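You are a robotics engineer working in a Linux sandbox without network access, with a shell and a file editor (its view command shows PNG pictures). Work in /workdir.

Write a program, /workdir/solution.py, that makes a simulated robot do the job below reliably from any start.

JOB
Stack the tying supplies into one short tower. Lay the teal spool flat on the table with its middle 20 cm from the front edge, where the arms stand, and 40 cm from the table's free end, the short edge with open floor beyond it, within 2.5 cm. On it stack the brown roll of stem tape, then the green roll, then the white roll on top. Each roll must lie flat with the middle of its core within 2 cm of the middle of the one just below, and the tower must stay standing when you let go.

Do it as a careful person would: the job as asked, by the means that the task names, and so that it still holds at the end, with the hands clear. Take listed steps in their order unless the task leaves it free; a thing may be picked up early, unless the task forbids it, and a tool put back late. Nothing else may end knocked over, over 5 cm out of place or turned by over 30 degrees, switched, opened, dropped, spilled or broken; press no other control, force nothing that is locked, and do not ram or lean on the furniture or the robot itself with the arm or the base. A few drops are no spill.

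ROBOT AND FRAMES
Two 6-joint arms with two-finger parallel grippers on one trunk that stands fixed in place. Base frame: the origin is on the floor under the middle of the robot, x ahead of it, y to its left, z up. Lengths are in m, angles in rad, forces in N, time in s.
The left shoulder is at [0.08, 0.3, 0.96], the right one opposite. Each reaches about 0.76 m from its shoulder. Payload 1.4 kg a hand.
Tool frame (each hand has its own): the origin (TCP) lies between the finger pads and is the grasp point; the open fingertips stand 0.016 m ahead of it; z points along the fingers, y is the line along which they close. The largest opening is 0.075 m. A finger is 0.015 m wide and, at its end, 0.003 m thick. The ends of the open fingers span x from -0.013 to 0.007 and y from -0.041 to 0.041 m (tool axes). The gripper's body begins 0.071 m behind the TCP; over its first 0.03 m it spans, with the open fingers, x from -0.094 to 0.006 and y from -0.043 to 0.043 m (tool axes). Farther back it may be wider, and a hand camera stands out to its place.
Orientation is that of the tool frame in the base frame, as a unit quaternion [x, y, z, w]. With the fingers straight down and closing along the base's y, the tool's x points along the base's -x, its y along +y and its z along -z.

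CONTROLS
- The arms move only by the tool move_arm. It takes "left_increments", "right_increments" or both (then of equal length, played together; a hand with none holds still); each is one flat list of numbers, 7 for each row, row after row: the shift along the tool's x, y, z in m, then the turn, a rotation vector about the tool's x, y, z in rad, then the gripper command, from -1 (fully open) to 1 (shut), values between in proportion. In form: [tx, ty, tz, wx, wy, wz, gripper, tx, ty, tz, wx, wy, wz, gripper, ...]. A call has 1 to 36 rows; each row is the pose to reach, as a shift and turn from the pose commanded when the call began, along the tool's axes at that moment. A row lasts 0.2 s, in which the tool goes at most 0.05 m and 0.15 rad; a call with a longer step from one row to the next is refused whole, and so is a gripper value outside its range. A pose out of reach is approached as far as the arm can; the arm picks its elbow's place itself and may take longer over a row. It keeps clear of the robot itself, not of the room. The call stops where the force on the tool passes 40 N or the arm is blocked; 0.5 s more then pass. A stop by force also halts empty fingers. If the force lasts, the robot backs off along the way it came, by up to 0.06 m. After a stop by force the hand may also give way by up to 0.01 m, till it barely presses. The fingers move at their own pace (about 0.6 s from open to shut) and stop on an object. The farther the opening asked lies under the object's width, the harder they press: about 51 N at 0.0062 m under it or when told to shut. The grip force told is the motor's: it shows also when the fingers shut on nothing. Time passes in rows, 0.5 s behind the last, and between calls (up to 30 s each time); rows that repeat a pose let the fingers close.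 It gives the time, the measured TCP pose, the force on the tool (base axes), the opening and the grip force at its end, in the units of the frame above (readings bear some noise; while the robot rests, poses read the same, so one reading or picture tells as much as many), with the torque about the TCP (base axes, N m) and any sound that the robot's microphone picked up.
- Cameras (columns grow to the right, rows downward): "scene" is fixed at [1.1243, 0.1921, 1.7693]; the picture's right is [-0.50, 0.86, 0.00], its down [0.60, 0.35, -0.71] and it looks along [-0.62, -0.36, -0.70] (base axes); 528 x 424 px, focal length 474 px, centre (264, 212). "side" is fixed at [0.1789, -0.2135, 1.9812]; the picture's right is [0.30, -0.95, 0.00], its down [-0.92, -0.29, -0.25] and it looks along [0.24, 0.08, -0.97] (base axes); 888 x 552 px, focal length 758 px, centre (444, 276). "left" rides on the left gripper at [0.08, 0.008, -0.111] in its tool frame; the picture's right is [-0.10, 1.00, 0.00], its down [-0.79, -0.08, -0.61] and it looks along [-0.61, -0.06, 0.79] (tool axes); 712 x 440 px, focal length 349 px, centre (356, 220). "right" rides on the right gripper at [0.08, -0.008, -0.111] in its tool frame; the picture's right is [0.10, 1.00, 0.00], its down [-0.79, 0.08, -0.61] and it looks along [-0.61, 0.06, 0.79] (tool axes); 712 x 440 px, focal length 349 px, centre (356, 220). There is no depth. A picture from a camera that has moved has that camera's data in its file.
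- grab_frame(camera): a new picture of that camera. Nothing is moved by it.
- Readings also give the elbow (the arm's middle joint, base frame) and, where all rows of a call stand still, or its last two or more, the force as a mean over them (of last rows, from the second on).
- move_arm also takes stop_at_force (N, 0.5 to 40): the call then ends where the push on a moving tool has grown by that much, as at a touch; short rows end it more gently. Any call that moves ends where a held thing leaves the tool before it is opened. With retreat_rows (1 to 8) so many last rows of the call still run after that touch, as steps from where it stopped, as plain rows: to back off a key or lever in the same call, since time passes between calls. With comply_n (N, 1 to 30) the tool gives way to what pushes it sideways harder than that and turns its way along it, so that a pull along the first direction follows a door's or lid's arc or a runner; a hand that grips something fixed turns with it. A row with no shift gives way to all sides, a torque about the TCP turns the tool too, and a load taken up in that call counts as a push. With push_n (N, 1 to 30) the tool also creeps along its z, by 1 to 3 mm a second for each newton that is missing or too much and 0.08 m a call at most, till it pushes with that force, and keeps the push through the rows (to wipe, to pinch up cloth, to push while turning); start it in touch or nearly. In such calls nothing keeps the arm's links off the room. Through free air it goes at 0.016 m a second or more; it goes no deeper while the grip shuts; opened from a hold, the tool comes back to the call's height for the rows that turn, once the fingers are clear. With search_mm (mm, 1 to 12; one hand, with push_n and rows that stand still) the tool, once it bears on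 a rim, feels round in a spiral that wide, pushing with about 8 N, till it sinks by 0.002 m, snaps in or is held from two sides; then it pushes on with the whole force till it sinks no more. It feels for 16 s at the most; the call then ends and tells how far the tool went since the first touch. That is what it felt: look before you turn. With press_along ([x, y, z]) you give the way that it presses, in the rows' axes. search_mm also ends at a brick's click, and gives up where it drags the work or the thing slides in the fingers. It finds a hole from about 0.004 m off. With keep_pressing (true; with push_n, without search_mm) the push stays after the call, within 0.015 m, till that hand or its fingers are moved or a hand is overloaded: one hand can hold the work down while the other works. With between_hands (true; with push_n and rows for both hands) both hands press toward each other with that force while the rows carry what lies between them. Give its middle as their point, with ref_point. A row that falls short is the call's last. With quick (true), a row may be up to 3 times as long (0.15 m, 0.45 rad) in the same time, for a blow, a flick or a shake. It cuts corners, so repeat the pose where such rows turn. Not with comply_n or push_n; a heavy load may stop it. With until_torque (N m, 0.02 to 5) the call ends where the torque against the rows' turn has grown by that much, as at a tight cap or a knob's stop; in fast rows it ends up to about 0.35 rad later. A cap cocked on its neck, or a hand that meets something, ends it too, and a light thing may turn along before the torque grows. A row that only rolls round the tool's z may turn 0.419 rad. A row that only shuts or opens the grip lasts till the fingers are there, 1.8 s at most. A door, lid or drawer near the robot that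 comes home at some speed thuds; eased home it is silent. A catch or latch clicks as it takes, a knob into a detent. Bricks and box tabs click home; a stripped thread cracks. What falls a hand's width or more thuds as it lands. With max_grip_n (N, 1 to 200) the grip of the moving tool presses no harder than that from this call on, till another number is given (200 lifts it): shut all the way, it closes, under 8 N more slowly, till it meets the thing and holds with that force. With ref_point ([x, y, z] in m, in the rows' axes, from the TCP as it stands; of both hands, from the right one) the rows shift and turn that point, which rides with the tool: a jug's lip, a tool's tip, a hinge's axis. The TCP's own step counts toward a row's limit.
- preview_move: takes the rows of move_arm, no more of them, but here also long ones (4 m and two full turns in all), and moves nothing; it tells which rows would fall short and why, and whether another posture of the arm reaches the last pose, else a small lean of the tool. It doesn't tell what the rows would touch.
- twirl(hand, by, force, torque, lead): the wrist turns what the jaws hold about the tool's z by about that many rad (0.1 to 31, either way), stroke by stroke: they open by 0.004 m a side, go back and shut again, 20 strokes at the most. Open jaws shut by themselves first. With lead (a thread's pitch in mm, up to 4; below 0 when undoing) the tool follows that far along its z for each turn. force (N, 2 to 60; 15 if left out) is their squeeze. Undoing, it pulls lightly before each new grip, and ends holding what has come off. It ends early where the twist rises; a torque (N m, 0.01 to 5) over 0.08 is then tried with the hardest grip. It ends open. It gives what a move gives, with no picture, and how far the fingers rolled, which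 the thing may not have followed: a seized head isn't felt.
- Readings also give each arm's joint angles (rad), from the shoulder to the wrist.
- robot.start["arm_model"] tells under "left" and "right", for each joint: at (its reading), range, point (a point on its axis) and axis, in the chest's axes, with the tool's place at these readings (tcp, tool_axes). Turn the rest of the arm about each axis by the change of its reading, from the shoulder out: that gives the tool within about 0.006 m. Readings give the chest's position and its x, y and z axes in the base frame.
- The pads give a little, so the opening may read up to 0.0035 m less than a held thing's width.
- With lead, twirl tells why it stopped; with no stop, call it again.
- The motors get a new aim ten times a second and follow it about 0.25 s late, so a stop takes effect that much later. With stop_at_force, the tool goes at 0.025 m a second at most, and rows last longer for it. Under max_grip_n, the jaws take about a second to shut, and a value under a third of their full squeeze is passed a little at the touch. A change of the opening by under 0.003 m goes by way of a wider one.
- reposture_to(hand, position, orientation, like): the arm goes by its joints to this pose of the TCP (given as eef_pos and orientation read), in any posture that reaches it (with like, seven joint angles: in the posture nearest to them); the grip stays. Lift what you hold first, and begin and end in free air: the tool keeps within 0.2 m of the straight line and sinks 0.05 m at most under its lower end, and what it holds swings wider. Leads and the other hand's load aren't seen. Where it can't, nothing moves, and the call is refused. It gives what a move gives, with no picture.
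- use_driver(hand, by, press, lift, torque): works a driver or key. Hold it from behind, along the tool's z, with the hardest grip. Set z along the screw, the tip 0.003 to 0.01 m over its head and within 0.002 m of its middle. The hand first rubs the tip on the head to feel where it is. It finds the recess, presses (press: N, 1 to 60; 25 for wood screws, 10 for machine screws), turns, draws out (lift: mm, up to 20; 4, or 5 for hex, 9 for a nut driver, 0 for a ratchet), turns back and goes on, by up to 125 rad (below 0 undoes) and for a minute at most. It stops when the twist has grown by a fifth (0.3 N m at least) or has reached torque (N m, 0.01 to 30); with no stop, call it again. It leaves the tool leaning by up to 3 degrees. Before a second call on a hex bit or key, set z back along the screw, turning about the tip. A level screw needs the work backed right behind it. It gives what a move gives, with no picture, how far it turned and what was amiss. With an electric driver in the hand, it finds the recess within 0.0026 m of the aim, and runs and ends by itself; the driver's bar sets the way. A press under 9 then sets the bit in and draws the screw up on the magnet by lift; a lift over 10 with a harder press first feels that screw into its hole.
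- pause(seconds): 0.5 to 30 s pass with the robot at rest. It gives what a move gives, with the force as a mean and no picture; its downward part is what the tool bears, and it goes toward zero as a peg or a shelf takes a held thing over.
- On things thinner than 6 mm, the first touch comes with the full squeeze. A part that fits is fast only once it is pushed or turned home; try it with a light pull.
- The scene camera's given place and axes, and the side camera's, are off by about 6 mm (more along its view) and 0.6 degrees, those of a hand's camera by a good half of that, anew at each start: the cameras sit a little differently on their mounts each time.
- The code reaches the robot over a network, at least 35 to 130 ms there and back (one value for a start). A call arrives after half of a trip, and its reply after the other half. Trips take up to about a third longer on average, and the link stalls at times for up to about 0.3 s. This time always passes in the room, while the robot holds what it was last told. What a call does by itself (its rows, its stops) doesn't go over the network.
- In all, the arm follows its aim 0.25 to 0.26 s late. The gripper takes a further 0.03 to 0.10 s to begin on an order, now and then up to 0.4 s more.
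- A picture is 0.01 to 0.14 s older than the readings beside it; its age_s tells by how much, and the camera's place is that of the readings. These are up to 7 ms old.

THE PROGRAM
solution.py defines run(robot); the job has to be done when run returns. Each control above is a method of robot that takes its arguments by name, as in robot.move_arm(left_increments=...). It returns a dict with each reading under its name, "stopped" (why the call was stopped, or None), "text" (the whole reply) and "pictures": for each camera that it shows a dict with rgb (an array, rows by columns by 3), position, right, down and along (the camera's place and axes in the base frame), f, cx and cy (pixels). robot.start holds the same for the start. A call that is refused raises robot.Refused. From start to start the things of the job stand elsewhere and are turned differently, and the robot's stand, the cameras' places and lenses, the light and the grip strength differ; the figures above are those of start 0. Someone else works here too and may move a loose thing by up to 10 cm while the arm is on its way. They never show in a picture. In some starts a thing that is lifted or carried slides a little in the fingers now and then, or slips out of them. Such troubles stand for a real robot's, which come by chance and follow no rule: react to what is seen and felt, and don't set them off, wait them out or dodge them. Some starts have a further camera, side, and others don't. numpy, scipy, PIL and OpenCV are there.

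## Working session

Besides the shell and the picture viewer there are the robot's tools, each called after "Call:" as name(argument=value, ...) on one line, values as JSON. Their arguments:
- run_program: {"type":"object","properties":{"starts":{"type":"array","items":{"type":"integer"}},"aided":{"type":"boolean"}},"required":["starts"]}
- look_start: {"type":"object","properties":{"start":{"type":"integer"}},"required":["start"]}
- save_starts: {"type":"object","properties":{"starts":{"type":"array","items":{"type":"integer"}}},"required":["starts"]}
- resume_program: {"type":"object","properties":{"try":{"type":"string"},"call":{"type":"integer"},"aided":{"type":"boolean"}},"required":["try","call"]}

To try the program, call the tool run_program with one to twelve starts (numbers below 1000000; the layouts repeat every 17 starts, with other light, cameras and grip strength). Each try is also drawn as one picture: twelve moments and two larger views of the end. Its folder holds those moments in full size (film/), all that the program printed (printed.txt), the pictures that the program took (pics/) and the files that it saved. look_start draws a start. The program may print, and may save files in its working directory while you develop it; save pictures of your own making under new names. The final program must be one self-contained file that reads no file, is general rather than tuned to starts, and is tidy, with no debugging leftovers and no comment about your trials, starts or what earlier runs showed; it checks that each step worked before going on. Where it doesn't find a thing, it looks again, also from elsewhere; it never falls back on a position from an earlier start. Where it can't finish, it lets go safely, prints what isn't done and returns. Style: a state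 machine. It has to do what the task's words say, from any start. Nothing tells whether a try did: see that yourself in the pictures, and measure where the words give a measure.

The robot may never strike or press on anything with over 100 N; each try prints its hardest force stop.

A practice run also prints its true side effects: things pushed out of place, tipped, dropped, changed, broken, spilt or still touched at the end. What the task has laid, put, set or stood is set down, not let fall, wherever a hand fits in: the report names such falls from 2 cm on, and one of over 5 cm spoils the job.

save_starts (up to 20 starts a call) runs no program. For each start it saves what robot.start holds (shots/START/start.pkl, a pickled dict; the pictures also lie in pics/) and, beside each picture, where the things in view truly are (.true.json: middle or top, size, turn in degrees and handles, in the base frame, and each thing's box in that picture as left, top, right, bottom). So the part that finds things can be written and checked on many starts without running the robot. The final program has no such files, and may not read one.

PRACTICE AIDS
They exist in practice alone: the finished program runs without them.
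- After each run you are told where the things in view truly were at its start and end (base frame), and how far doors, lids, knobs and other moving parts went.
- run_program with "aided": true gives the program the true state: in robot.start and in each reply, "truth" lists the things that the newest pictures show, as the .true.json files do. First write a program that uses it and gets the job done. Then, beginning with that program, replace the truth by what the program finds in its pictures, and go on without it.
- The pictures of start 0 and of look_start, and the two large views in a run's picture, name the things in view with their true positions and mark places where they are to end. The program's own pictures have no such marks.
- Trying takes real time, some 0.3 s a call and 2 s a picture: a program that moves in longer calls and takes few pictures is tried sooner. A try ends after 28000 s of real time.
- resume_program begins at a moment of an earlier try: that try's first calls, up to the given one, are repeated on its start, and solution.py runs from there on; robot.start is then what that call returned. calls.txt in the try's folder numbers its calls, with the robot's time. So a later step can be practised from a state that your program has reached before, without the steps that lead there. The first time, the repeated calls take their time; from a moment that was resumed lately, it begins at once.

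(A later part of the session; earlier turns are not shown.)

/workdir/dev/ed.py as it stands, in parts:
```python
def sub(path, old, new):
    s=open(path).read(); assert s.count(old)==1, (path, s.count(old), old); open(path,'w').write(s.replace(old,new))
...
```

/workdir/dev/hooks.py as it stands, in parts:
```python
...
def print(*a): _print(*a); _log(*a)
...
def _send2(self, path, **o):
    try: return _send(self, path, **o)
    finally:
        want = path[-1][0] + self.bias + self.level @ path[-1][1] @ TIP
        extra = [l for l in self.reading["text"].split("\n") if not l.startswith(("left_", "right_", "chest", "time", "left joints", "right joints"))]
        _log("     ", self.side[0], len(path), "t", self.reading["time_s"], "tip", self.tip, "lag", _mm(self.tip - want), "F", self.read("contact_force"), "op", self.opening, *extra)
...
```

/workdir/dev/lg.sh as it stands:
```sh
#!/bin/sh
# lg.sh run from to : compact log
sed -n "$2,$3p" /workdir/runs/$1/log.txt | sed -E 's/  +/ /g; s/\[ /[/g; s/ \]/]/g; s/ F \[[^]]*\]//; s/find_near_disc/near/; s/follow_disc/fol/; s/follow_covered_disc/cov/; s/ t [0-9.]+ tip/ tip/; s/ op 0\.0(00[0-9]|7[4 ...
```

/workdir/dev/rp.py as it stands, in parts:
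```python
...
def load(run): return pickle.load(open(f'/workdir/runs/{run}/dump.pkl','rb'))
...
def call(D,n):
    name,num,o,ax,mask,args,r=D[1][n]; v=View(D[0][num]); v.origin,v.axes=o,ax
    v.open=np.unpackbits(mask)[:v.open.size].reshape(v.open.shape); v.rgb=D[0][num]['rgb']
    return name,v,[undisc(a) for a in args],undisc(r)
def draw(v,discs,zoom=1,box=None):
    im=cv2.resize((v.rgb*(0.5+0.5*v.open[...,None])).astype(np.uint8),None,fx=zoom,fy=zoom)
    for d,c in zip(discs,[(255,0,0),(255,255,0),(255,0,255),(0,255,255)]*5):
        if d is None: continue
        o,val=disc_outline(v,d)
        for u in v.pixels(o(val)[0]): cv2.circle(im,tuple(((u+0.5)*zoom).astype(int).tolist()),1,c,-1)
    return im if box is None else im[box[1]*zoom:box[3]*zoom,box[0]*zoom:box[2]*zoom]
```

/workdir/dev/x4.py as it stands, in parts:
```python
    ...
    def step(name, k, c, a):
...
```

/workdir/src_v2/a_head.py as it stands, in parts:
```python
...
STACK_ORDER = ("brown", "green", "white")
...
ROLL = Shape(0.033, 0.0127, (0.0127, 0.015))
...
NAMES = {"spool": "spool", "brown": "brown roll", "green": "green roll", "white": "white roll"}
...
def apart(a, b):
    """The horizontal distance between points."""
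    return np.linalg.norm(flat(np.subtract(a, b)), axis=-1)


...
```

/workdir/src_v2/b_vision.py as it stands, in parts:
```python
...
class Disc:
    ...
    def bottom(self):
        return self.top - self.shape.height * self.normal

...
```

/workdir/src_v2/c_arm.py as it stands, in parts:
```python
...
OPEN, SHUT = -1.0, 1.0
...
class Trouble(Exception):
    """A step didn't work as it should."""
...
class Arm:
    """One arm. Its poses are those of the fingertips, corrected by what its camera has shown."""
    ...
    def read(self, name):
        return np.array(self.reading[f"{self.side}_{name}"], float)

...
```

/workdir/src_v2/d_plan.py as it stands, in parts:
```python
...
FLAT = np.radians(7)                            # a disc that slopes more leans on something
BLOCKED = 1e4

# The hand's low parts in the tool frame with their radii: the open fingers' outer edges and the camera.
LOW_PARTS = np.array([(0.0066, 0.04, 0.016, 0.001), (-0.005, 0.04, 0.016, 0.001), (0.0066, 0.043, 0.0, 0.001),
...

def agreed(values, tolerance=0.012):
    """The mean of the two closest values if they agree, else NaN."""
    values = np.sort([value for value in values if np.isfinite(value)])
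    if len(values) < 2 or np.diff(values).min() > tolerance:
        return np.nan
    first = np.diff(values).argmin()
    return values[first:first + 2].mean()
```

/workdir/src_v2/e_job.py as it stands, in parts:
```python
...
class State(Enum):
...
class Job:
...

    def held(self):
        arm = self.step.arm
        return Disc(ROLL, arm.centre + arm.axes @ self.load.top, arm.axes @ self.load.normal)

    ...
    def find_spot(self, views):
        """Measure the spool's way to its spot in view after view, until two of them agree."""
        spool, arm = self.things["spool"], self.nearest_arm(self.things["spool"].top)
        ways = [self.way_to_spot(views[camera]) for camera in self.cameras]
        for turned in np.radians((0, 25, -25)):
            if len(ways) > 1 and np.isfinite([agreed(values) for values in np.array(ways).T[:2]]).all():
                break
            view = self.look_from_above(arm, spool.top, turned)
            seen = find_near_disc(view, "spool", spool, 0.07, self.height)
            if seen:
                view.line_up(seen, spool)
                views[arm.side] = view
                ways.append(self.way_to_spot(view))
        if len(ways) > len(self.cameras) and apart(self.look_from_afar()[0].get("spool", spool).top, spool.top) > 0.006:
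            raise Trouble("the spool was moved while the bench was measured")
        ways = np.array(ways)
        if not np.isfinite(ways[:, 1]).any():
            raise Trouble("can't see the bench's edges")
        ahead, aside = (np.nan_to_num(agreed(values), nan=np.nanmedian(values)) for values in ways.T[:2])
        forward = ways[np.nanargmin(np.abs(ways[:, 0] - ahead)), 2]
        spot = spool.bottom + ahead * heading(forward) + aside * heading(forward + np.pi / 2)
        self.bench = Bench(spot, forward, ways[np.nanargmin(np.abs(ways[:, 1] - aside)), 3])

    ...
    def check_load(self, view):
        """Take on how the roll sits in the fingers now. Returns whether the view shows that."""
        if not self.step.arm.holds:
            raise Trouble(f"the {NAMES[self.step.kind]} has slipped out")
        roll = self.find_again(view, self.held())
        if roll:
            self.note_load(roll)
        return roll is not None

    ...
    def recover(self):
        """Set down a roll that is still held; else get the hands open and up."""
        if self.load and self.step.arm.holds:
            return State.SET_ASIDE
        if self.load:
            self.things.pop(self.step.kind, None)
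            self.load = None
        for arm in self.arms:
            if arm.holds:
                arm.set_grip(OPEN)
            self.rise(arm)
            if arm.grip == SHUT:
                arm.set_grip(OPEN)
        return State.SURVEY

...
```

```bash
cd /workdir && n=$(grep -n "stack ('green'" runs/016_start206/log.txt | head -1 | cut -d: -f1); dev/lg.sh 016_start206 $n $((n+75)) 230; echo; dev/lg.sh 016_start209 1 60 200
```

```text
== stack ('green', 'left') t 110.5
 l 3 tip [0.4121 0.0336 0.9243] lag [-1.2 1. -9.3] op 0.065
 l 2 tip [0.4129 0.0325 0.9315] lag [-1.1 0.6 -8.7] op 0.065
 l 1 tip [0.4311 0.0389 0.9356] lag [-2.3 -0.1 1.6] op 0.065
 * 25 fol pic 27 d [-1.9 -1. 0.3] slope 0.2 q 0.86
 l 1 tip [0.4333 0.0396 0.948] lag [-1.9 -0.4 1.5] op 0.065
 l 5 tip [0.5151 0.0631 0.9498] lag [-0.7 -2.6 3.5] op 0.0407 stopped in row 5 (left hand): the held thing left the tool; the commanded pose is now the measured one
Setback in STACK: the left arm fell short: stopped in row 5 (left hand): the held thing left the tool; the commanded pose is now the measured one
== recover ('green', 'left') t 116.5
== set_aside ('green', 'left') t 116.5
 l 1 tip [0.5151 0.0643 0.9596] lag [0. 1.2 1.4] op 0.0166
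 l 1 tip [0.5151 0.0643 0.9591] lag [0. 1.2 0.8]
Setback in SET_ASIDE: the green roll has slipped out
== recover ('green', 'left') t 118.4
 l 3 tip [0.4967 0.0739 0.9975] lag [3.4 -1.8 -2.5]
 l 2 tip [0.4949 0.0749 0.9959] lag [1.5 -0.7 -4.1]
== survey ('green', 'left') t 121.0
 l 11 tip [0.2673 0.476 1.0133] lag [0.4 2.4 -1.7]
 l 10 tip [0.4361 0.1128 1.001] lag [-0. 3.5 1.]
 l 2 tip [0.4731 0.0943 1.0019] lag [1.3 3. 2.5]
 * 26 near pic 30 spool d [-6.4 -6.3 -0.8] slope 0.6 q 0.64
 * 27 near pic 30 green d [-66.7 1.1 -17.3] slope 29.5 q 0.85
 * 28 near pic 30 brown d [0.6 -0.7 -0.9] slope 0.1 q 0.81
 things {'spool': ([0.5476, 0.0528, 0.919], 0.0), 'white': ([0.6073, -0.0809, 0.9127], 0.0), 'green': ([0.4809, 0.0539, 0.9271], 29.5), 'brown': ([0.5481, 0.0474, 0.9317], 0.0)} spot [0.5509 0.052 0.9]
== decide ('green', 'left') t 128.2
 route green [[0.481, 0.053], [0.476, 0.053], [0.471, 0.053], [0.466, 0.053], [0.461, 0.053], [0.456, 0.053], [0.451, 0.053], [0.446, 0.053], [0.441, 0.053], [0.436, 0.053], [0.431, 0.053]] [0.4309 0.0533 0.9]
== slide ('green', 'left') t 128.2
 l 2 tip [0.4441 0.0792 0.9909] lag [2. 2.5 -3.2]
 * 29 near pic 31 green d [-4.7 -8. 0.9] slope 1.1 q 0.87
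 l 2 tip [0.4478 0.0852 0.9903] lag [1.3 1.9 -3.5]
 l 5 tip [0.4811 0.0575 0.9464] lag [2.8 2. 6.3]
 l 2 tip [0.4781 0.0566 0.9403] lag [1.7 2.5 4.6]
 * 30 fol pic 32 d [2.4 0.2 -0.9] slope 1.8 q 0.88
 l 2 tip [0.4781 0.0548 0.9332] lag [1.5 1.9 5.7]
 * 31 fol pic 33 d [-0.1 0. 0.2] slope 0.2 q 0.87
 l 3 tip [0.4779 0.0543 0.9212] lag [1.2 1.4 6.1]
 l 2 tip [0.4779 0.0544 0.9169] lag [1.2 1.5 6.9]
 l 3 tip [0.4758 0.056 0.9141] lag [7.8 -1.9 4.1]
 l 5 tip [0.4644 0.0526 0.912] lag [8.5 -0.4 3.9]
 * 32 fol pic 34 d [4.7 -0.2 -4.8] slope 10.4 q 0.88
 l 5 tip [0.4405 0.052 0.9087] lag [9.6 -1.3 5.5]
 * 33 fol pic 35 None
 * 34 near pic 35 green None
Setback in SLIDE: the green roll didn't follow the fingertips
== recover ('green', 'left') t 147.6
 l 6 tip [0.3961 0.0825 0.9946] lag [1.5 0.7 -5.4]
 l 2 tip [0.3961 0.0825 0.9951] lag [1.5 0.6 -4.9]
== survey ('green', 'left') t 152.4
 l 11 tip [0.2672 0.4715 1.0121] lag [0.2 -2. -2.9]
 things {'spool': ([0.5476, 0.0527, 0.919], 0.0), 'white': ([0.6073, -0.0809, 0.9127], 0.0), 'brown': ([0.5482, 0.0473, 0.9317], 0.0), 'green': ([0.4436, 0.0482, 0.9127], 0.0)} spot [0.5509 0.052 0.9]
== decide ('green', 'left') t 155.2
 grip yaw off 0 lean 33
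== pick ('green', 'left') t 155.2
 l 11 tip [0.3766 0.0967 0.9986] lag [-0.1 4.6 -1.4]
 l 3 tip [0.4076 0.0753 0.9648] lag [-2.6 5.2 -1.9]
 * 35 near pic 37 green d [-1.9 2.2 -0.7] slope 1.0 q 0.84
 l 4 tip [0.4273 0.0605 0.9269] lag [-0.4 1.9 5.1]
 l 1 tip [0.4288 0.0594 0.9237] lag [0.7 2.1 5.4]
 * 36 fol pic 38 d [1. 3.1 0.3] slope 0.1 q 0.85
 l 3 tip [0.4364 0.0508 0.9036] lag [-4. 3. 0.3]
 l 1 tip [0.4429 0.0479 0.9079] lag [-0.8 0.8 0.9]
 l 1 tip [0.4427 0.048 0.908] lag [0.2 -0.5 0.3]
 l 1 tip [0.4425 0.0484 0.9081] lag [1.1 -1.4 -0.1]
 * 37 fol pic 39 d [1.3 2.3 0.4] slope 0.1 q 0.83
 l 1 tip [0.442 0.0479 0.9076] lag [2. -2.3 -1.]
 l 1 tip [0.4413 0.049 0.9066] lag [1.8 -2.5 -2.9]
 * 38 fol pic 40 d [0.1 -0. 0.1] slope 0.1 q 0.80
 l 2 tip [0.4384 0.0514 0.9014] lag [-0.9 -0.2 -2.3]
 l 2 tip [0.4386 0.0514 0.9012] lag [-0.8 -0.2 -2.5] op 0.0652
== stack ('green', 'left') t 171.3
 l 2 tip [0.4359 0.0524 0.9247] lag [-2.6 1.1 -8.6] op 0.0652
 l 2 tip [0.4385 0.0516 0.9322] lag [-1.8 1. -7.] op 0.0652
 l 1 tip [0.4372 0.0522 0.9321] lag [-1.4 0.9 -1.7] op 0.0652
 * 39 fol pic 41 d [-0.3 0.1 -0.6] slope 0.2 q 0.91
 l 1 tip [0.4362 0.0525 0.9411] lag [-2.7 1.2 -6.1] op 0.0652
 l 1 tip [0.4394 0.0515 0.949] lag [-1.4 1.1 -2.6] op 0.0652

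== survey None t 0.0
 l 7 tip [0.2834 0.2979 0.9948] lag [-2.2 -1. -5.2]
 l 8 tip [0.2678 0.4727 1.0139] lag [1. -0.9 -1.1]
 r 7 tip [0.2809 -0.3004 0.9967] lag [-0.1 -0.4 -3.3]
 r 8 tip [0.2679 -0.4755 1.0157] lag [1.1 -1.9 0.7]
 way 0 [0.0975 -0.1427 -0.0013 1.]
 l 10 tip [0.2921 0.1802 1.08] lag [-2.4 0.7 -0.]
 * 0 near pic 1 spool d [-3.6 3.8 13.1] slope 5.6 q 0.79
 way 1 [0.0988 -0.143 0.0806 1.]
 l 10 tip [0.2663 0.475 1.0175] lag [-0.5 1.5 2.5]
 things {'spool': ([0.4724, 0.0881, 0.919], 0.0), 'white': ([0.5409, -0.159, 0.9127], 0.0), 'green': ([0.4621, -0.0252, 0.9127], 0.0), 'brown': ([0.4066, -0.1275, 0.9127], 0.0)} spot [0.5818 -0.0464 0
== decide None t 17.3
 route spool [[0.47, 0.09], [0.512, 0.073], [0.538, 0.055], [0.561, 0.022], [0.568, -0.002], [0.575, -0.027]] [0.5818 -0.0464 0.9]
== slide ('spool', 'left') t 17.3
 l 10 tip [0.3911 0.1329 0.9998] lag [-1.3 3.7 -0.2]
 l 3 tip [0.427 0.1137 0.9652] lag [-0.9 2.7 -0.8]
 * 1 near pic 3 spool d [-11.4 -1.5 8.8] slope 5.4 q 0.86
 l 2 tip [0.4409 0.1095 0.9602] lag [0.6 0.6 -0.1]
 l 3 tip [0.4704 0.0874 0.928] lag [0.7 -2.1 -4.]
 l 1 tip [0.4708 0.089 0.9315] lag [1.6 -1.9 -3.3]
 * 2 fol pic 4 d [-1.2 -0.8 4.1] slope 0.9 q 0.97
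 l 1 tip [0.4685 0.0905 0.9234] lag [0.4 -0.9 -3.9]
 * 3 fol pic 5 d [-0.3 -0.6 -0.4] slope 0.0 q 0.95
 l 4 tip [0.4694 0.0914 0.9153] lag [1. -0.6 3.4]
 l 2 tip [0.4706 0.0902 0.9135] lag [2.2 -1.8 8.9]
 l 2 tip [0.4731 0.0894 0.912] lag [4.7 -2.6 12.9]
 l 1 tip [0.4742 0.0885 0.912] lag [5.8 -3.5 16.9]
 l 3 tip [0.4738 0.0885 0.9127] lag [14.3 -8.1 17.6]
 l 8 tip [0.5309 0.0621 0.9126] lag [3.3 -2.5 12.6]
 * 4 fol pic 6 d [0.4 -1.4 -0.5] slope 0.2 q 0.93
 l 6 tip [0.566 0.0233 0.9131] lag [4.9 1.1 13.1]
 * 5 fol pic 7 d [0.6 -0.4 0.2] slope 0.2 q 0.94
 l 6 tip [0.5792 -0.0147 0.9149] lag [4.8 2.2 14.9]
 * 6 fol pic 8 d [1.8 1.5 0.4] slope 0.5 q 0.91
 l 5 tip [0.5884 -0.0424 0.9167] lag [6.6 3.9 16.7]
 * 7 fol pic 9 d [2. 3. 1.1] slope 0.7 q 0.94
 l 3 tip [0.5869 -0.0489 0.9173] lag [13.7 4.4 17.3]
 * 8 fol pic 10 d [3.4 2.9 1.7] slope 0.7 q 0.92
 l 2 tip [0.583 -0.0523 0.9177] lag [18.3 1.4 17.7]
 * 9 fol pic 11 d [3.2 3.2 1.9] slope 0.9 q 0.94
 l 2 tip [0.5781 -0.0524 0.9176] lag [17.9 -1.4 17.6]
 * 10 fol pic 12 d [3.7 3.1 1.9] slope 0.9 q 0.94
 l 9 tip [0.5757 -0.0485 0.9401] lag [1.8 1.2 -7.5]
 l 2 tip [0.576 -0.0493 0.941] lag [2.1 0.3 -6.6]
== survey ('spool', 'left') t 53.5
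 l 3 tip [0.5515 -0.0321 0.9981] lag [4.7 -2.6 -1.9]
 l 13 tip [0.2669 0.4727 1.014] lag [0.1 -0.8 -1.]
 things {'spool': ([0.5842, -0.0461, 0.919], 0.0), 'white': ([0.541, -0.159, 0.9127], 0.0), 'green': ([0.462, -0.0253, 0.9127], 0.0), 'brown': ([0.4066, -0.1275, 0.9127], 0.0)} spot [0.5818 -0.0464 0.
== decide ('spool', 'left') t 58.0
 grip yaw off 0 lean 33
== pick ('brown', 'right') t 58.0
 r 10 tip [0.3307 -0.1659 0.997] lag [-4.3 -2.8 -3.]
 r 3 tip [0.3692 -0.1455 0.963] lag [-1.6 -0.1 3.3]
 * 11 near pic 14 brown d [4.7 -1.1 -8.2] slope 2.7 q 0.95
 r 4 tip [0.3871 -0.1365 0.9231] lag [-2.5 -0.5 1.3]
 * 12 fol pic 15 d [-0.5 -0.7 1.] slope 0.4 q 0.91
 r 3 tip [0.4021 -0.1286 0.9068] lag [-4.4 -0.2 -0.7]
 r 1 tip [0.404 -0.1279 0.9085] lag [-3.7 0.6 -0.4]
 * 13 fol pic 16 d [-0.1 -0.5 0.1] slope 0.2 q 0.89
 r 2 tip [0.4076 -0.1256 0.9076] lag [-0.3 2.4 6.3]
```

View /workdir/runs/016_start206/film.png

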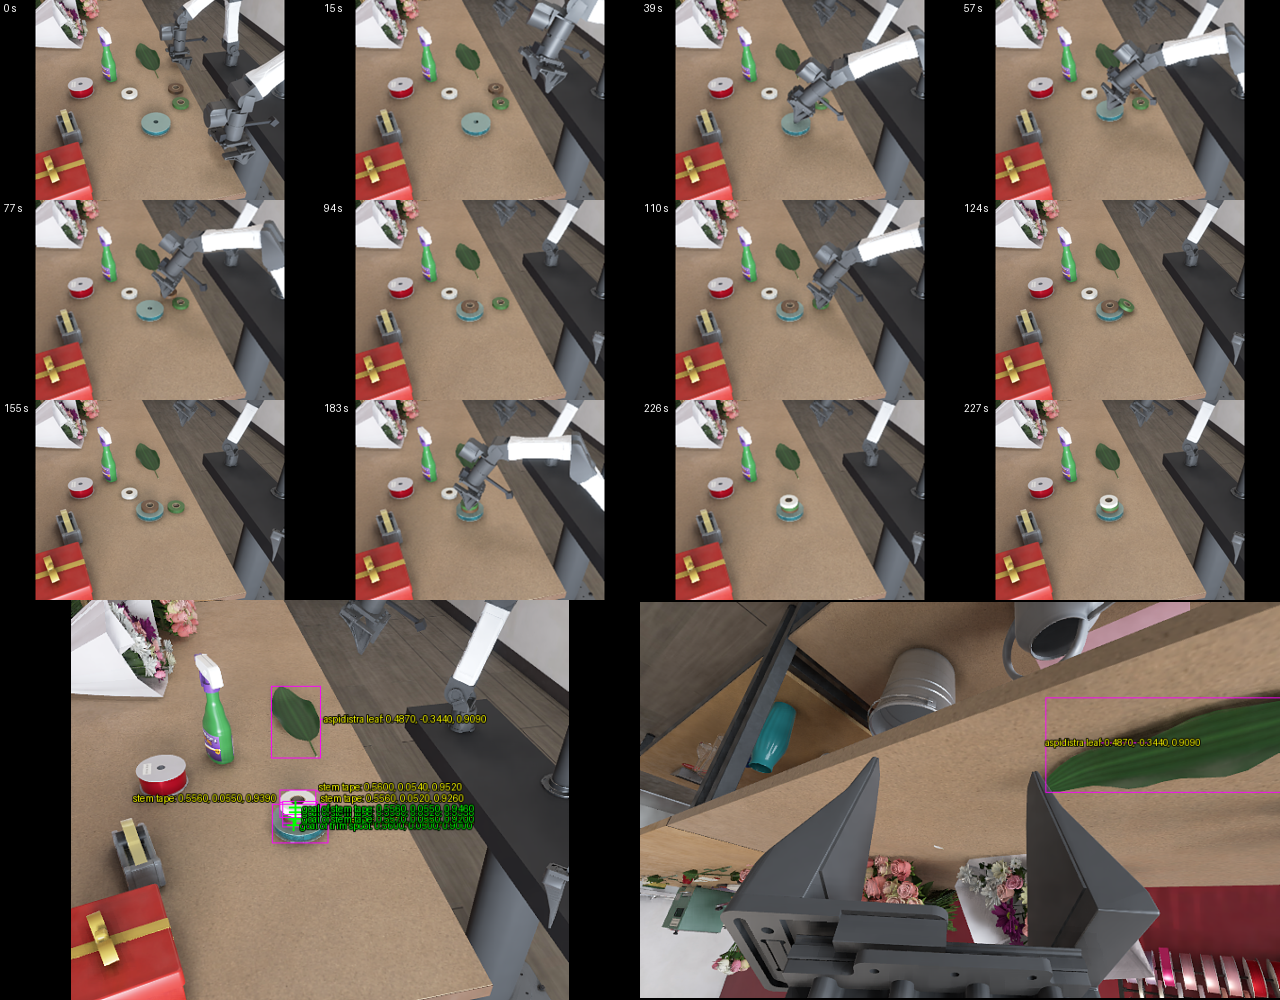

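```bash
cd /workdir && python3 - <<'EOF'
exec(open('/workdir/dev/ed.py').read())
sub(E, '''        forward = ways[np.nanargmin(np.abs(ways[:, 0] - ahead)), 2]
''', '''        forward = ways[np.nanargmin(np.maximum(np.abs(ways[:, 0] - ahead), AGREEMENT)), 2]
''')
sub(D, "def agreed(values, tolerance=0.012):", "def agreed(values):")
sub(D, "np.diff(values).min() > tolerance", "np.diff(values).min() > AGREEMENT")
sub(D, "BLOCKED = 1e4\n", "BLOCKED = 1e4\nAGREEMENT = 0.012                               # between two measures of the same length\n")
sub(E, '''    def held(self):
''', '''    def loaded(self):
        """Whether the roll that was picked up is still between the fingers."""
        return self.load is not None and self.step.arm.holds and self.step.arm.opening > 2 * ROLL.radius - 0.012

    def held(self):
''')
sub(E, '''        if not self.step.arm.holds:
            raise Trouble(f"the {NAMES[self.step.kind]} has slipped out")''', '''        if not self.loaded():
            raise Trouble(f"the {NAMES[self.step.kind]} has slipped out")''')
sub(E, '''        if self.load and self.step.arm.holds:
            return State.SET_ASIDE''', '''        if self.loaded():
            return State.SET_ASIDE''')
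sub(E, '''            if self.load and self.step.arm.holds:
                bottom''', '''            if self.loaded():
                bottom''')
EOF
cat >> dev/hooks.py <<'EOF'

# ---- injected drops
_JOB, _PENDING, _STATE = [None], {}, [None]
_stack = Job.stack
def _stack2(self):
    _JOB[0], _STATE[0] = self, "stack"
    if DROPS and not _PENDING:
        rng = np.random.default_rng(int(np.asarray(self.robot.start["pictures"]["scene"]["rgb"], np.int64).sum()))
        _PENDING.update({k: rng.uniform(*DROPS) for k in STACK_ORDER})
    try: return _stack(self)
    finally: _STATE[0] = None
Job.stack = _stack2
def _send3(self, path, **o):
    job = _JOB[0]
    if DROPS and _STATE[0] and job.load and _PENDING.get(job.step.kind):
        far = _PENDING[job.step.kind]
        full = [(self.aim, self.aim_axes)] + list(path)
        ds = [apart(a + self.bias + self.level @ x @ job.load.top, job.things["spool"].top) for a, x in full]
        hit = next((i for i, d in enumerate(ds) if d < far and i), None)
        if hit is not None and job.held().bottom[2] > job.height + 0.015:
            _PENDING[job.step.kind] = None
            s = np.clip((ds[hit - 1] - far) / max(ds[hit - 1] - ds[hit], 1e-6), 0, 1)
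            end = (full[hit - 1][0] + s * (full[hit][0] - full[hit - 1][0]), full[hit][1])
            _send2(self, full[1:hit] + [end])
            print("INJECT", job.step.kind, "at %.0f mm" % (1e3 * apart(job.held().top, job.things["spool"].top)))
            self.grip = OPEN; _send2(self, [end] * 2)
            self.reading = dict(self.reading); self.reading[self.side + "_opening"] = 0.04; self.grip = SHUT
            raise Trouble("injected drop")
    return _send2(self, path, **o)
Arm.send = _send3
EOF
cat > build.sh <<'EOF'
#!/bin/sh
# usage: build.sh [dev [noside|side ["(lo,hi)"]]]
cd /workdir
cat src/a_head.py src/b_vision.py src/c_arm.py src/d_plan.py src/e_job.py > solution.py
if [ "$1" = dev ]; then cat dev/hooks.py >> solution.py; if [ "$2" = noside ]; then echo "NO_SIDE = True" >> solution.py; else echo "NO_SIDE = False" >> solution.py; fi; echo "DROPS = ${3:-None}" >> solution.py; fi
python3 -c "import solution" && wc -l solution.py; rm -rf __pycache__
EOF
./build.sh dev side "(0.025,0.085)"
```

```text
1498 solution.py
```

Call:
run_program(starts=[221,222,224,227,232,233], aided=true)

```text
start 221: the program ran to its end; ended at 263 s after 170 calls; force stops 0; side effects: stem tape was let fall 2 cm into its place; picture: runs/017_start221/film.png
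truly, at the start (base frame, m): trim spool middle [0.467, 0.115, 0.91], turned -16.0 degrees; bouquet table top [0.63, -0.1, 0.9], turned -90.0 degrees; stem tape middle [0.417, -0.154, 0.906], turned 16.0 degrees; stem tape middle [0.408, -0.019, 0.906], turned 93.0 degrees; stem tape middle [0.513, -0.162, 0.906], turned 95.0 degrees; aspidistra leaf middle [0.449, -0.395, 0.909], turned -85.0 degrees; leaf shine spray middle [0.652, -0.28, 1.012], turned 110.0 degrees; leaf shine spray trigger middle [0.662, -0.309, 1.08], turned to -0.0 degrees (shut 0.0, open 20.0)
truly, at the end (base frame, m): trim spool middle [0.563, -0.049, 0.91], turned -31.0 degrees; bouquet table top [0.63, -0.1, 0.9], turned -90.0 degrees; stem tape middle [0.499, -0.093, 0.917], turned 18.0 degrees; stem tape middle [0.408, -0.019, 0.906], turned 93.0 degrees; stem tape middle [0.513, -0.162, 0.906], turned 95.0 degrees; aspidistra leaf middle [0.449, -0.395, 0.909], turned -85.0 degrees; leaf shine spray trigger middle [0.662, -0.309, 1.08], turned to -0.0 degrees (shut 0.0, open 20.0); leaf shine spray middle [0.652, -0.28, 1.012], turned 110.0 degrees
truly, parts that move: leaf shine spray trigger turns from 0 (shut) to 20 (open) degrees: -0 at the start, -0 to -0 on the way, -0 at the end
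INJECT brown at 77 mm
Setback in STACK: injected drop
Setback in SURVEY: the spool isn't where it was
Setback in SURVEY: the spool isn't where it was
Setback in SURVEY: the spool isn't where it was
Setback in SURVEY: the spool isn't where it was
Setback in SURVEY: the spool isn't where it was
Setback in SURVEY: the spool isn't where it was
Setback in SURVEY: the spool isn't where it was
Setback in SURVEY: the spool isn't where it was
Setback in SURVEY: the spool isn't where it was
Setback in SURVEY: the spool isn't where it was
Setback in SURVEY: the spool isn't where it was
Setback in SURVEY: the spool isn't where it was
Setback in SURVEY: the spool isn't where it was
Setback in SURVEY: the spool isn't where it was
Not done: the brown roll isn't stacked; the green roll isn't stacked; the white roll isn't stacked.

start 222: the program ran to its end; ended at 395 s after 304 calls; force stops 0; side effects: none; picture: runs/017_start222/film.png
truly, at the start (base frame, m): trim spool middle [0.47, 0.157, 0.91], turned -90.0 degrees; bouquet table top [0.63, -0.1, 0.9], turned -90.0 degrees; stem tape middle [0.414, -0.04, 0.906], turned -144.0 degrees; stem tape middle [0.528, 0.048, 0.906], turned 95.0 degrees; stem tape middle [0.52, -0.153, 0.906], turned -90.0 degrees; aspidistra leaf middle [0.487, -0.358, 0.909], turned -85.0 degrees; leaf shine spray middle [0.69, -0.243, 1.012], turned 110.0 degrees; leaf shine spray trigger middle [0.7, -0.272, 1.08], turned to -0.0 degrees (shut 0.0, open 20.0)
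truly, at the end (base frame, m): trim spool middle [0.563, -0.045, 0.91], turned -112.0 degrees; bouquet table top [0.63, -0.1, 0.9], turned -90.0 degrees; stem tape middle [0.564, -0.045, 0.926], turned -154.0 degrees; stem tape middle [0.563, -0.04, 0.939], turned 98.0 degrees; stem tape middle [0.565, -0.043, 0.952], turned -82.0 degrees; aspidistra leaf middle [0.487, -0.358, 0.909], turned -85.0 degrees
truly, parts that move: leaf shine spray trigger turns from 0 (shut) to 20 (open) degrees: -0 at the start, -0 to -0 on the way, -0 at the end
INJECT brown at 53 mm
Setback in STACK: injected drop
Setback in SLIDE: the brown roll didn't follow the fingertips
INJECT green at 47 mm
Setback in STACK: injected drop
Setback in SLIDE: the green roll didn't follow the fingertips
INJECT white at 27 mm
Setback in STACK: injected drop
Done: the tower stands on its spot.

start 224: the program ran to its end; ended at 470 s after 340 calls; force stops 0; side effects: none; picture: runs/017_start224/film.png
truly, at the start (base frame, m): trim spool middle [0.47, 0.207, 0.91], turned -90.0 degrees; bouquet table top [0.63, -0.05, 0.9], turned -90.0 degrees; stem tape middle [0.437, -0.01, 0.906], turned 72.0 degrees; stem tape middle [0.458, 0.085, 0.906], turned 174.0 degrees; stem tape middle [0.52, -0.103, 0.906], turned -90.0 degrees; aspidistra leaf middle [0.487, -0.308, 0.909], turned -85.0 degrees; leaf shine spray middle [0.69, -0.193, 1.012], turned 110.0 degrees; leaf shine spray trigger middle [0.7, -0.222, 1.08], turned to -0.0 degrees (shut 0.0, open 20.0)
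truly, at the end (base frame, m): trim spool middle [0.561, 0.001, 0.91], turned -107.0 degrees; bouquet table top [0.63, -0.05, 0.9], turned -90.0 degrees; stem tape middle [0.559, 0.002, 0.926], turned 75.0 degrees; stem tape middle [0.587, 0.126, 0.906], turned -175.0 degrees; stem tape middle [0.506, -0.04, 0.919], turned -81.0 degrees; aspidistra leaf middle [0.487, -0.308, 0.909], turned -85.0 degrees
truly, parts that move: leaf shine spray trigger turns from 0 (shut) to 20 (open) degrees: -0 at the start, -0 to -0 on the way, -0 at the end
INJECT brown at 68 mm
Setback in STACK: injected drop
Setback in SLIDE: the brown roll didn't follow the fingertips
INJECT green at 30 mm
Setback in STACK: injected drop
INJECT white at 40 mm
Setback in STACK: injected drop
Setback in SURVEY: the spool isn't where it was
Setback in SURVEY: the spool isn't where it was
Setback in SURVEY: the spool isn't where it was
Setback in PICK: the brown roll isn't where it was
Setback in SURVEY: the spool isn't where it was
Setback in SURVEY: the spool isn't where it was
Setback in SURVEY: the spool isn't where it was
Setback in SURVEY: the spool isn't where it was
Setback in SURVEY: the spool isn't where it was
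Setback in SURVEY: the spool isn't where it was
Setback in SURVEY: the spool isn't where it was
Not done: the brown roll isn't stacked; the green roll isn't stacked; the white roll isn't stacked.

start 227: the program ran to its end; ended at 579 s after 449 calls; force stops 0; side effects: none; picture: runs/017_start227/film.png
truly, at the start (base frame, m): trim spool middle [0.506, 0.213, 0.91], turned -4.0 degrees; bouquet table top [0.73, 0.0, 0.9], turned -90.0 degrees; stem tape middle [0.501, -0.008, 0.906], turned -158.0 degrees; stem tape middle [0.545, 0.088, 0.906], turned 82.0 degrees; stem tape middle [0.589, -0.09, 0.906], turned -90.0 degrees; aspidistra leaf middle [0.556, -0.295, 0.909], turned -85.0 degrees; leaf shine spray middle [0.759, -0.18, 1.012], turned 110.0 degrees; leaf shine spray trigger middle [0.769, -0.209, 1.08], turned to -0.0 degrees (shut 0.0, open 20.0)
truly, at the end (base frame, m): trim spool middle [0.66, 0.047, 0.91], turned -13.0 degrees; bouquet table top [0.73, 0.0, 0.9], turned -90.0 degrees; stem tape middle [0.66, 0.045, 0.926], turned -118.0 degrees; stem tape middle [0.667, 0.043, 0.939], turned 92.0 degrees; stem tape middle [0.668, 0.039, 0.952], turned -73.0 degrees; aspidistra leaf middle [0.556, -0.295, 0.909], turned -85.0 degrees
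truly, parts that move: leaf shine spray trigger turns from 0 (shut) to 20 (open) degrees: -0 at the start, -0 to -0 on the way, -0 at the end
Setback in PICK: the brown roll isn't where it was
INJECT brown at 78 mm
Setback in STACK: injected drop
Setback in SLIDE: the brown roll didn't follow the fingertips
INJECT green at 59 mm
Setback in STACK: injected drop
Setback in SLIDE: the green roll isn't where it was
Setback in SLIDE: the green roll didn't follow the fingertips
Setback in SURVEY: the spool isn't where it was
Setback in SURVEY: the spool isn't where it was
Setback in SLIDE: the green roll isn't where it was
Setback in SURVEY: the spool isn't where it was
Setback in SLIDE: the green roll didn't follow the fingertips
Setback in SLIDE: the brown roll isn't where it was
Setback in SLIDE: the brown roll didn't follow the fingertips
INJECT white at 28 mm
Setback in STACK: injected drop
Done: the tower stands on its spot.

start 232: the program ran to its end; ended at 253 s after 173 calls; force stops 0; side effects: none; picture: runs/017_start232/film.png
truly, at the start (base frame, m): trim spool middle [0.376, 0.158, 0.91], turned -93.0 degrees; bouquet table top [0.58, -0.05, 0.9], turned -90.0 degrees; stem tape middle [0.37, -0.064, 0.906], turned -26.0 degrees; stem tape middle [0.406, 0.05, 0.906], turned 97.0 degrees; stem tape middle [0.47, -0.103, 0.906], turned -90.0 degrees; aspidistra leaf middle [0.437, -0.308, 0.909], turned -85.0 degrees
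truly, at the end (base frame, m): trim spool middle [0.504, -0.003, 0.91], turned -109.0 degrees; bouquet table top [0.58, -0.05, 0.9], turned -90.0 degrees; stem tape middle [0.474, -0.016, 0.926], turned -29.0 degrees; stem tape middle [0.406, 0.05, 0.906], turned 97.0 degrees; stem tape middle [0.47, -0.103, 0.906], turned -90.0 degrees; aspidistra leaf middle [0.437, -0.308, 0.909], turned -85.0 degrees; leaf shine spray trigger middle [0.65, -0.222, 1.08], turned to -0.0 degrees (shut 0.0, open 20.0)
truly, parts that move: leaf shine spray trigger turns from 0 (shut) to 20 (open) degrees: -0 at the start, -0 to -0 on the way, -0 at the end
Setback in SLIDE: the spool isn't where it was
INJECT brown at 36 mm
Setback in STACK: injected drop
Setback in SURVEY: the spool isn't where it was
Setback in SURVEY: the spool isn't where it was
Setback in SURVEY: the spool isn't where it was
Setback in SURVEY: the spool isn't where it was
Setback in SURVEY: the spool isn't where it was
Setback in SURVEY: the spool isn't where it was
Setback in SURVEY: the spool isn't where it was
Setback in SURVEY: the spool isn't where it was
Setback in SURVEY: the spool isn't where it was
Setback in SURVEY: the spool isn't where it was
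Setback in SURVEY: the spool isn't where it was
Setback in SURVEY: the spool isn't where it was
Setback in SURVEY: the spool isn't where it was
Not done: the brown roll isn't stacked; the green roll isn't stacked; the white roll isn't stacked.

start 233: the program ran to its end; ended at 314 s after 245 calls; force stops 0; side effects: none; picture: runs/017_start233/film.png
truly, at the start (base frame, m): trim spool middle [0.47, 0.159, 0.91], turned -90.0 degrees; bouquet table top [0.63, 0.0, 0.9], turned -90.0 degrees; stem tape middle [0.425, -0.08, 0.906], turned 31.0 degrees; stem tape middle [0.446, 0.035, 0.906], turned -45.0 degrees; stem tape middle [0.547, -0.094, 0.906], turned 160.0 degrees; aspidistra leaf middle [0.487, -0.356, 0.909], turned -85.0 degrees; leaf shine spray middle [0.69, -0.241, 1.012], turned 110.0 degrees; leaf shine spray trigger middle [0.7, -0.27, 1.08], turned to -0.0 degrees (shut 0.0, open 20.0)
truly, at the end (base frame, m): trim spool middle [0.562, 0.054, 0.91], turned -96.0 degrees; bouquet table top [0.63, 0.0, 0.9], turned -90.0 degrees; stem tape middle [0.562, 0.054, 0.926], turned 11.0 degrees; stem tape middle [0.566, 0.051, 0.939], turned -35.0 degrees; stem tape middle [0.568, 0.055, 0.952], turned 160.0 degrees; aspidistra leaf middle [0.487, -0.356, 0.909], turned -85.0 degrees
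truly, parts that move: leaf shine spray trigger turns from 0 (shut) to 20 (open) degrees: -0 at the start, -0 to -0 on the way, -0 at the end
INJECT brown at 44 mm
Setback in STACK: injected drop
INJECT green at 75 mm
Setback in STACK: injected drop
Setback in SLIDE: the green roll didn't follow the fingertips
INJECT white at 84 mm
Setback in STACK: injected drop
Done: the tower stands on its spot.
```

```bash
cd /workdir && cat dev/rp.py; for s in 221 232 224; do echo == $s; n=$(grep -n "INJECT" runs/017_start$s/log.txt | tail -1 | cut -d: -f1); sed -n "$n,$((n+32))p" runs/017_start$s/log.txt | grep -v "^ *[lr] " | cut -c1-260; done
```

```text
import pickle,sys,numpy as np
from PIL import Image
exec(''.join(open(f'/workdir/src/{f}.py').read() for f in ('a_head','b_vision','c_arm','d_plan','e_job')))
np.set_printoptions(precision=4,suppress=True,linewidth=200)
def load(run): return pickle.load(open(f'/workdir/runs/{run}/dump.pkl','rb'))
def undisc(x): return Disc(**(x|{'shape':ROLL if x['shape'] else SPOOL})) if isinstance(x,dict) else x
def call(D,n):
    name,num,o,ax,mask,args,r=D[1][n]; v=View(D[0][num]); v.origin,v.axes=o,ax
    v.open=np.unpackbits(mask)[:v.open.size].reshape(v.open.shape); v.rgb=D[0][num]['rgb']
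    return name,v,[undisc(a) for a in args],undisc(r)
def draw(v,discs,zoom=1,box=None):
    im=cv2.resize((v.rgb*(0.5+0.5*v.open[...,None])).astype(np.uint8),None,fx=zoom,fy=zoom)
    for d,c in zip(discs,[(255,0,0),(255,255,0),(255,0,255),(0,255,255)]*5):
        if d is None: continue
        o,val=disc_outline(v,d)
        for u in v.pixels(o(val)[0]): cv2.circle(im,tuple(((u+0.5)*zoom).astype(int).tolist()),1,c,-1)
    return im if box is None else im[box[1]*zoom:box[3]*zoom,box[0]*zoom:box[2]*zoom]
== 221
INJECT brown at 77 mm
Setback in STACK: injected drop
== recover ('brown', 'right') t 82.4
== survey ('brown', 'right') t 84.9
    * 14 find_near_disc pic 22 spool None
Setback in SURVEY: the spool isn't where it was
== recover ('brown', 'right') t 93.9
== survey ('brown', 'right') t 96.1
    * 15 find_near_disc pic 25 spool None
Setback in SURVEY: the spool isn't where it was
== recover ('brown', 'right') t 104.8
== survey ('brown', 'right') t 104.8
    * 16 find_near_disc pic 28 spool d [  90.3 -162.5  -14.1] slope 2.2 q 0.89
    * 17 find_near_disc pic 29 spool None
Setback in SURVEY: the spool isn't where it was
== recover ('brown', 'right') t 122.1
== survey ('brown', 'right') t 124.4
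== 232
INJECT brown at 36 mm
Setback in STACK: injected drop
== recover ('brown', 'right') t 87.2
== survey ('brown', 'right') t 89.6
    * 18 find_near_disc pic 26 spool None
Setback in SURVEY: the spool isn't where it was
== recover ('brown', 'right') t 98.5
== survey ('brown', 'right') t 98.5
    * 19 find_near_disc pic 29 spool None
Setback in SURVEY: the spool isn't where it was
== recover ('brown', 'right') t 108.5
== survey ('brown', 'right') t 110.7
    * 20 find_near_disc pic 32 spool d [  50.4 -140.8   -2.4] slope 0.7 q 0.90
    * 21 find_near_disc pic 33 spool None
Setback in SURVEY: the spool isn't where it was
== recover ('brown', 'right') t 126.3
== survey ('brown', 'right') t 126.3
== 224
INJECT white at 40 mm
Setback in STACK: injected drop
== recover ('white', 'right') t 260.1
== survey ('white', 'right') t 262.2
    * 59 find_near_disc pic 63 spool None
Setback in SURVEY: the spool isn't where it was
== recover ('white', 'right') t 271.0
== survey ('white', 'right') t 271.0
    * 60 find_near_disc pic 66 spool None
Setback in SURVEY: the spool isn't where it was
== recover ('white', 'right') t 280.3
== survey ('white', 'right') t 280.3
    * 61 find_near_disc pic 69 spool d [ 141.8 -129.2  -32.3] slope 3.8 q 0.84
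    * 62 find_near_disc pic 70 spool None
Setback in SURVEY: the spool isn't where it was
== recover ('white', 'right') t 296.6
== survey ('white', 'right') t 296.6
```

```bash
cd /workdir && cat > dev/t20.py <<'EOF'
exec(open('/workdir/dev/rp.py').read())
ims=[]
for run,ns in (('017_start221',(14,16)),('017_start232',(18,20)),('017_start224',(59,61))):
    D=load(run); row=[]
    for n in ns:
        name,v,args,r=call(D,n)
        row.append(draw(v,[args[1] if r is None else r]))
    ims.append(np.hstack(row))
Image.fromarray(np.vstack(ims)).save('/workdir/dev/o_drop1.png')
EOF
python3 dev/t20.py
```

```text
(no output)
```

View /workdir/dev/o_drop1.png

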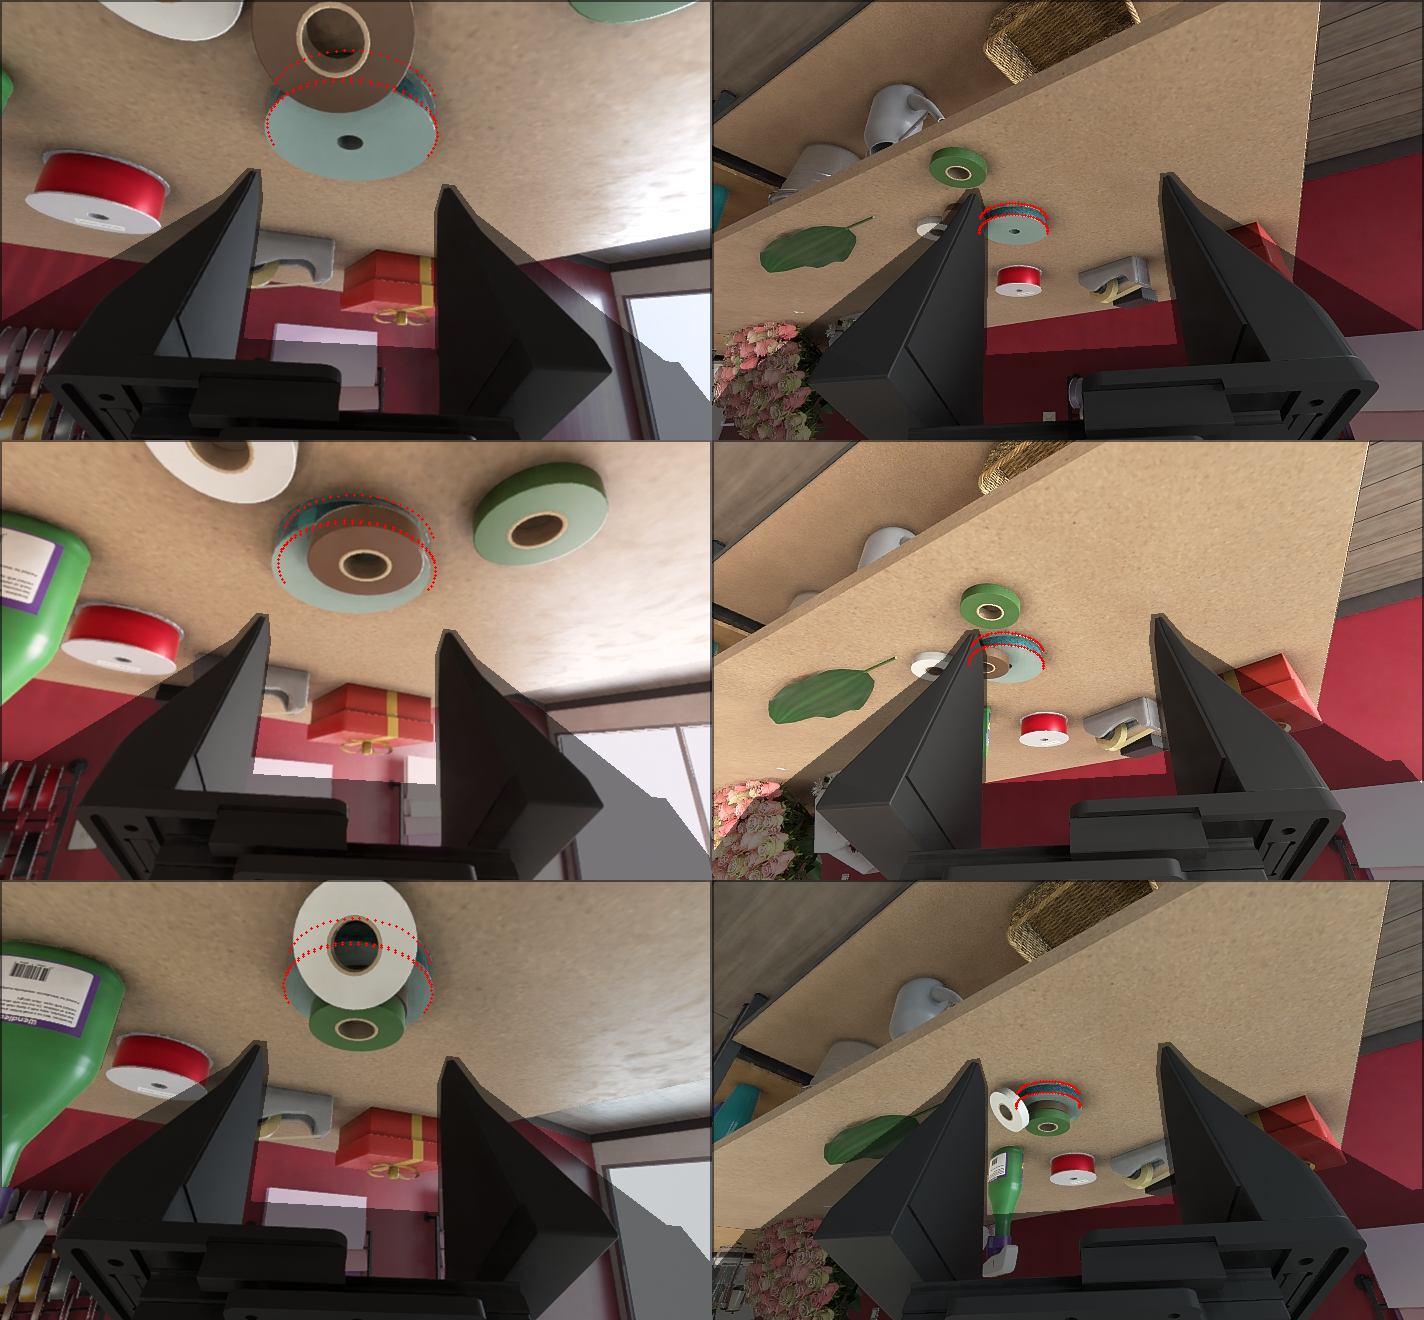

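```bash
cd /workdir && n=$(grep -n "INJECT green" runs/017_start227/log.txt | cut -d: -f1); m=$(grep -n "INJECT white" runs/017_start227/log.txt | cut -d: -f1); dev/lg.sh 017_start227 $n $m 330 | grep -v "^ [lr] " | grep -v "== recover\|== decide\|route\|grip yaw" | sed -E "s/'white': \(\[0.58[^)]*\),? ?//; s/spot .*//" | head -75 | cut -c1-170
```

```text
INJECT green at 59 mm
Setback in STACK: injected drop
== survey ('green', 'left') t 201.5
 * 37 near pic 48 spool d [-2.7 -2.4 -0.1] slope 0.9 q 0.60
 * 38 near pic 48 green d [4.4 -5.3 -13.1] slope 0.4 q 0.83
 * 39 near pic 48 brown None
 * 40 near pic 48 brown None
 * 41 near pic 49 brown None
 * 42 near pic 50 brown None
 * 43 near pic 51 brown d [21.5 -128.9 24.2] slope 1.5 q 0.89
 things {'spool': ([0.6534, 0.0352, 0.919], 0.0), 'green': ([0.6578, 0.03, 0.9317], 0.0), 'brown': ([0.6415, 0.0211, 0.9127], 0.0)} 
== slide ('green', 'left') t 234.1
 * 44 near pic 52 green d [-1.5 0. 0.3] slope 0.4 q 0.81
 * 45 fol pic 53 d [2.1 4.2 0.4] slope 0.3 q 0.75
 * 46 fol pic 54 None
Setback in SLIDE: the green roll isn't where it was
== survey ('green', 'left') t 251.1
 * 47 near pic 57 spool d [-3.7 -7.7 -0.8] slope 1.1 q 0.62
 * 48 near pic 57 green d [4.5 -5.3 -13.2] slope 0.4 q 0.84
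 things {'spool': ([0.6534, 0.0352, 0.919], 0.0), 'brown': ([0.6415, 0.0211, 0.9127], 0.0), 'green': ([0.6579, 0.0299, 0.9317], 0.0)} 
== slide ('green', 'left') t 260.2
 * 49 near pic 58 green d [-2.8 -4.8 -1.3] slope 0.4 q 0.84
 * 50 fol pic 59 d [1.9 3.9 1.8] slope 0.4 q 0.73
 * 51 fol pic 60 d [0.4 2.2 0.5] slope 0.5 q 0.56
 * 52 fol pic 61 d [4. 9. -0.9] slope 1.6 q 0.75
 * 53 fol pic 62 None
 * 54 near pic 62 green None
Setback in SLIDE: the green roll didn't follow the fingertips
== survey ('green', 'left') t 287.7
 * 55 near pic 65 spool None
Setback in SURVEY: the spool isn't where it was
== survey ('green', 'left') t 296.6
 * 56 near pic 68 spool None
Setback in SURVEY: the spool isn't where it was
== survey ('green', 'left') t 305.9
 * 57 near pic 71 spool d [172.4 -102.6 3.4] slope 4.8 q 0.61
 * 58 near pic 72 spool d [36.2 5.8 -6.3] slope 4.4 q 0.56
 * 59 near pic 72 green None
 * 60 near pic 72 green d [-77.1 21.8 -4.5] slope 22.7 q 0.95
 things {'brown': ([0.6415, 0.0211, 0.9127], 0.0), 'spool': ([0.6224, 0.0174, 0.919], 0.0), 'green': ([0.5453, 0.0392, 0.9272], 22.7)} 
== slide ('green', 'left') t 318.6
 * 61 near pic 73 green d [36.3 4.6 -5.9] slope 4.1 q 0.98
Setback in SLIDE: the green roll isn't where it was
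== survey ('green', 'left') t 324.2
 * 62 near pic 76 spool None
Setback in SURVEY: the spool isn't where it was
== survey ('green', 'left') t 333.6
 * 63 near pic 79 spool d [2.1 -9.6 -3.1] slope 5.1 q 0.56
 * 64 near pic 79 green None
 * 65 near pic 79 green None
 * 66 near pic 79 green d [-74.2 21.7 6.6] slope 22.3 q 0.93
 things {'brown': ([0.6415, 0.0211, 0.9127], 0.0), 'spool': ([0.6539, 0.0342, 0.919], 0.0), 'green': ([0.5796, 0.0558, 0.9256], 22.3)} 
== slide ('green', 'left') t 343.3
 * 67 near pic 80 green d [1.8 -10.7 -2.6] slope 5.0 q 0.98
 * 68 fol pic 81 d [1.8 0.3 2.1] slope 0.5 q 0.92
 * 69 fol pic 82 d [0.1 -0.4 -0.3] slope 0.1 q 0.91
 * 70 fol pic 83 None
 * 71 near pic 83 green None
Setback in SLIDE: the green roll didn't follow the fingertips
== survey ('green', 'left') t 370.2
 things {'brown': ([0.6415, 0.0211, 0.9127], 0.0), 'spool': ([0.6539, 0.0342, 0.919], 0.0), 'green': ([0.5696, 0.0616, 0.9127], 0.0)} 
== slide ('brown', 'right') t 373.0
 * 72 near pic 86 brown d [-31.1 -48.9 14.3] slope 19.0 q 0.88
Setback in SLIDE: the brown roll isn't where it was
== survey ('brown', 'right') t 379.2
 * 73 near pic 89 spool d [-8.3 4.5 1.8] slope 3.1 q 0.72
 * 74 near pic 89 brown d [-43.4 -63.1 -12.] slope 20.3 q 0.93
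 things {'spool': ([0.6539, 0.0342, 0.919], 0.0), 'green': ([0.5696, 0.0616, 0.9127], 0.0), 'brown': ([0.6105, -0.0289, 0.9197], 20.3)} 
== slide ('brown', 'right') t 388.8
 * 75 near pic 90 brown d [-2.6 0.8 -1.2] slope 2.2 q 0.93
 * 76 fol pic 91 d [0.7 -1.8 0.9] slope 0.5 q 0.91
 * 77 fol pic 92 d [1.2 -1.9 0.3] slope 0.2 q 0.92
 * 78 fol pic 93 None
 * 79 near pic 93 brown None
Setback in SLIDE: the brown roll didn't follow the fingertips
```

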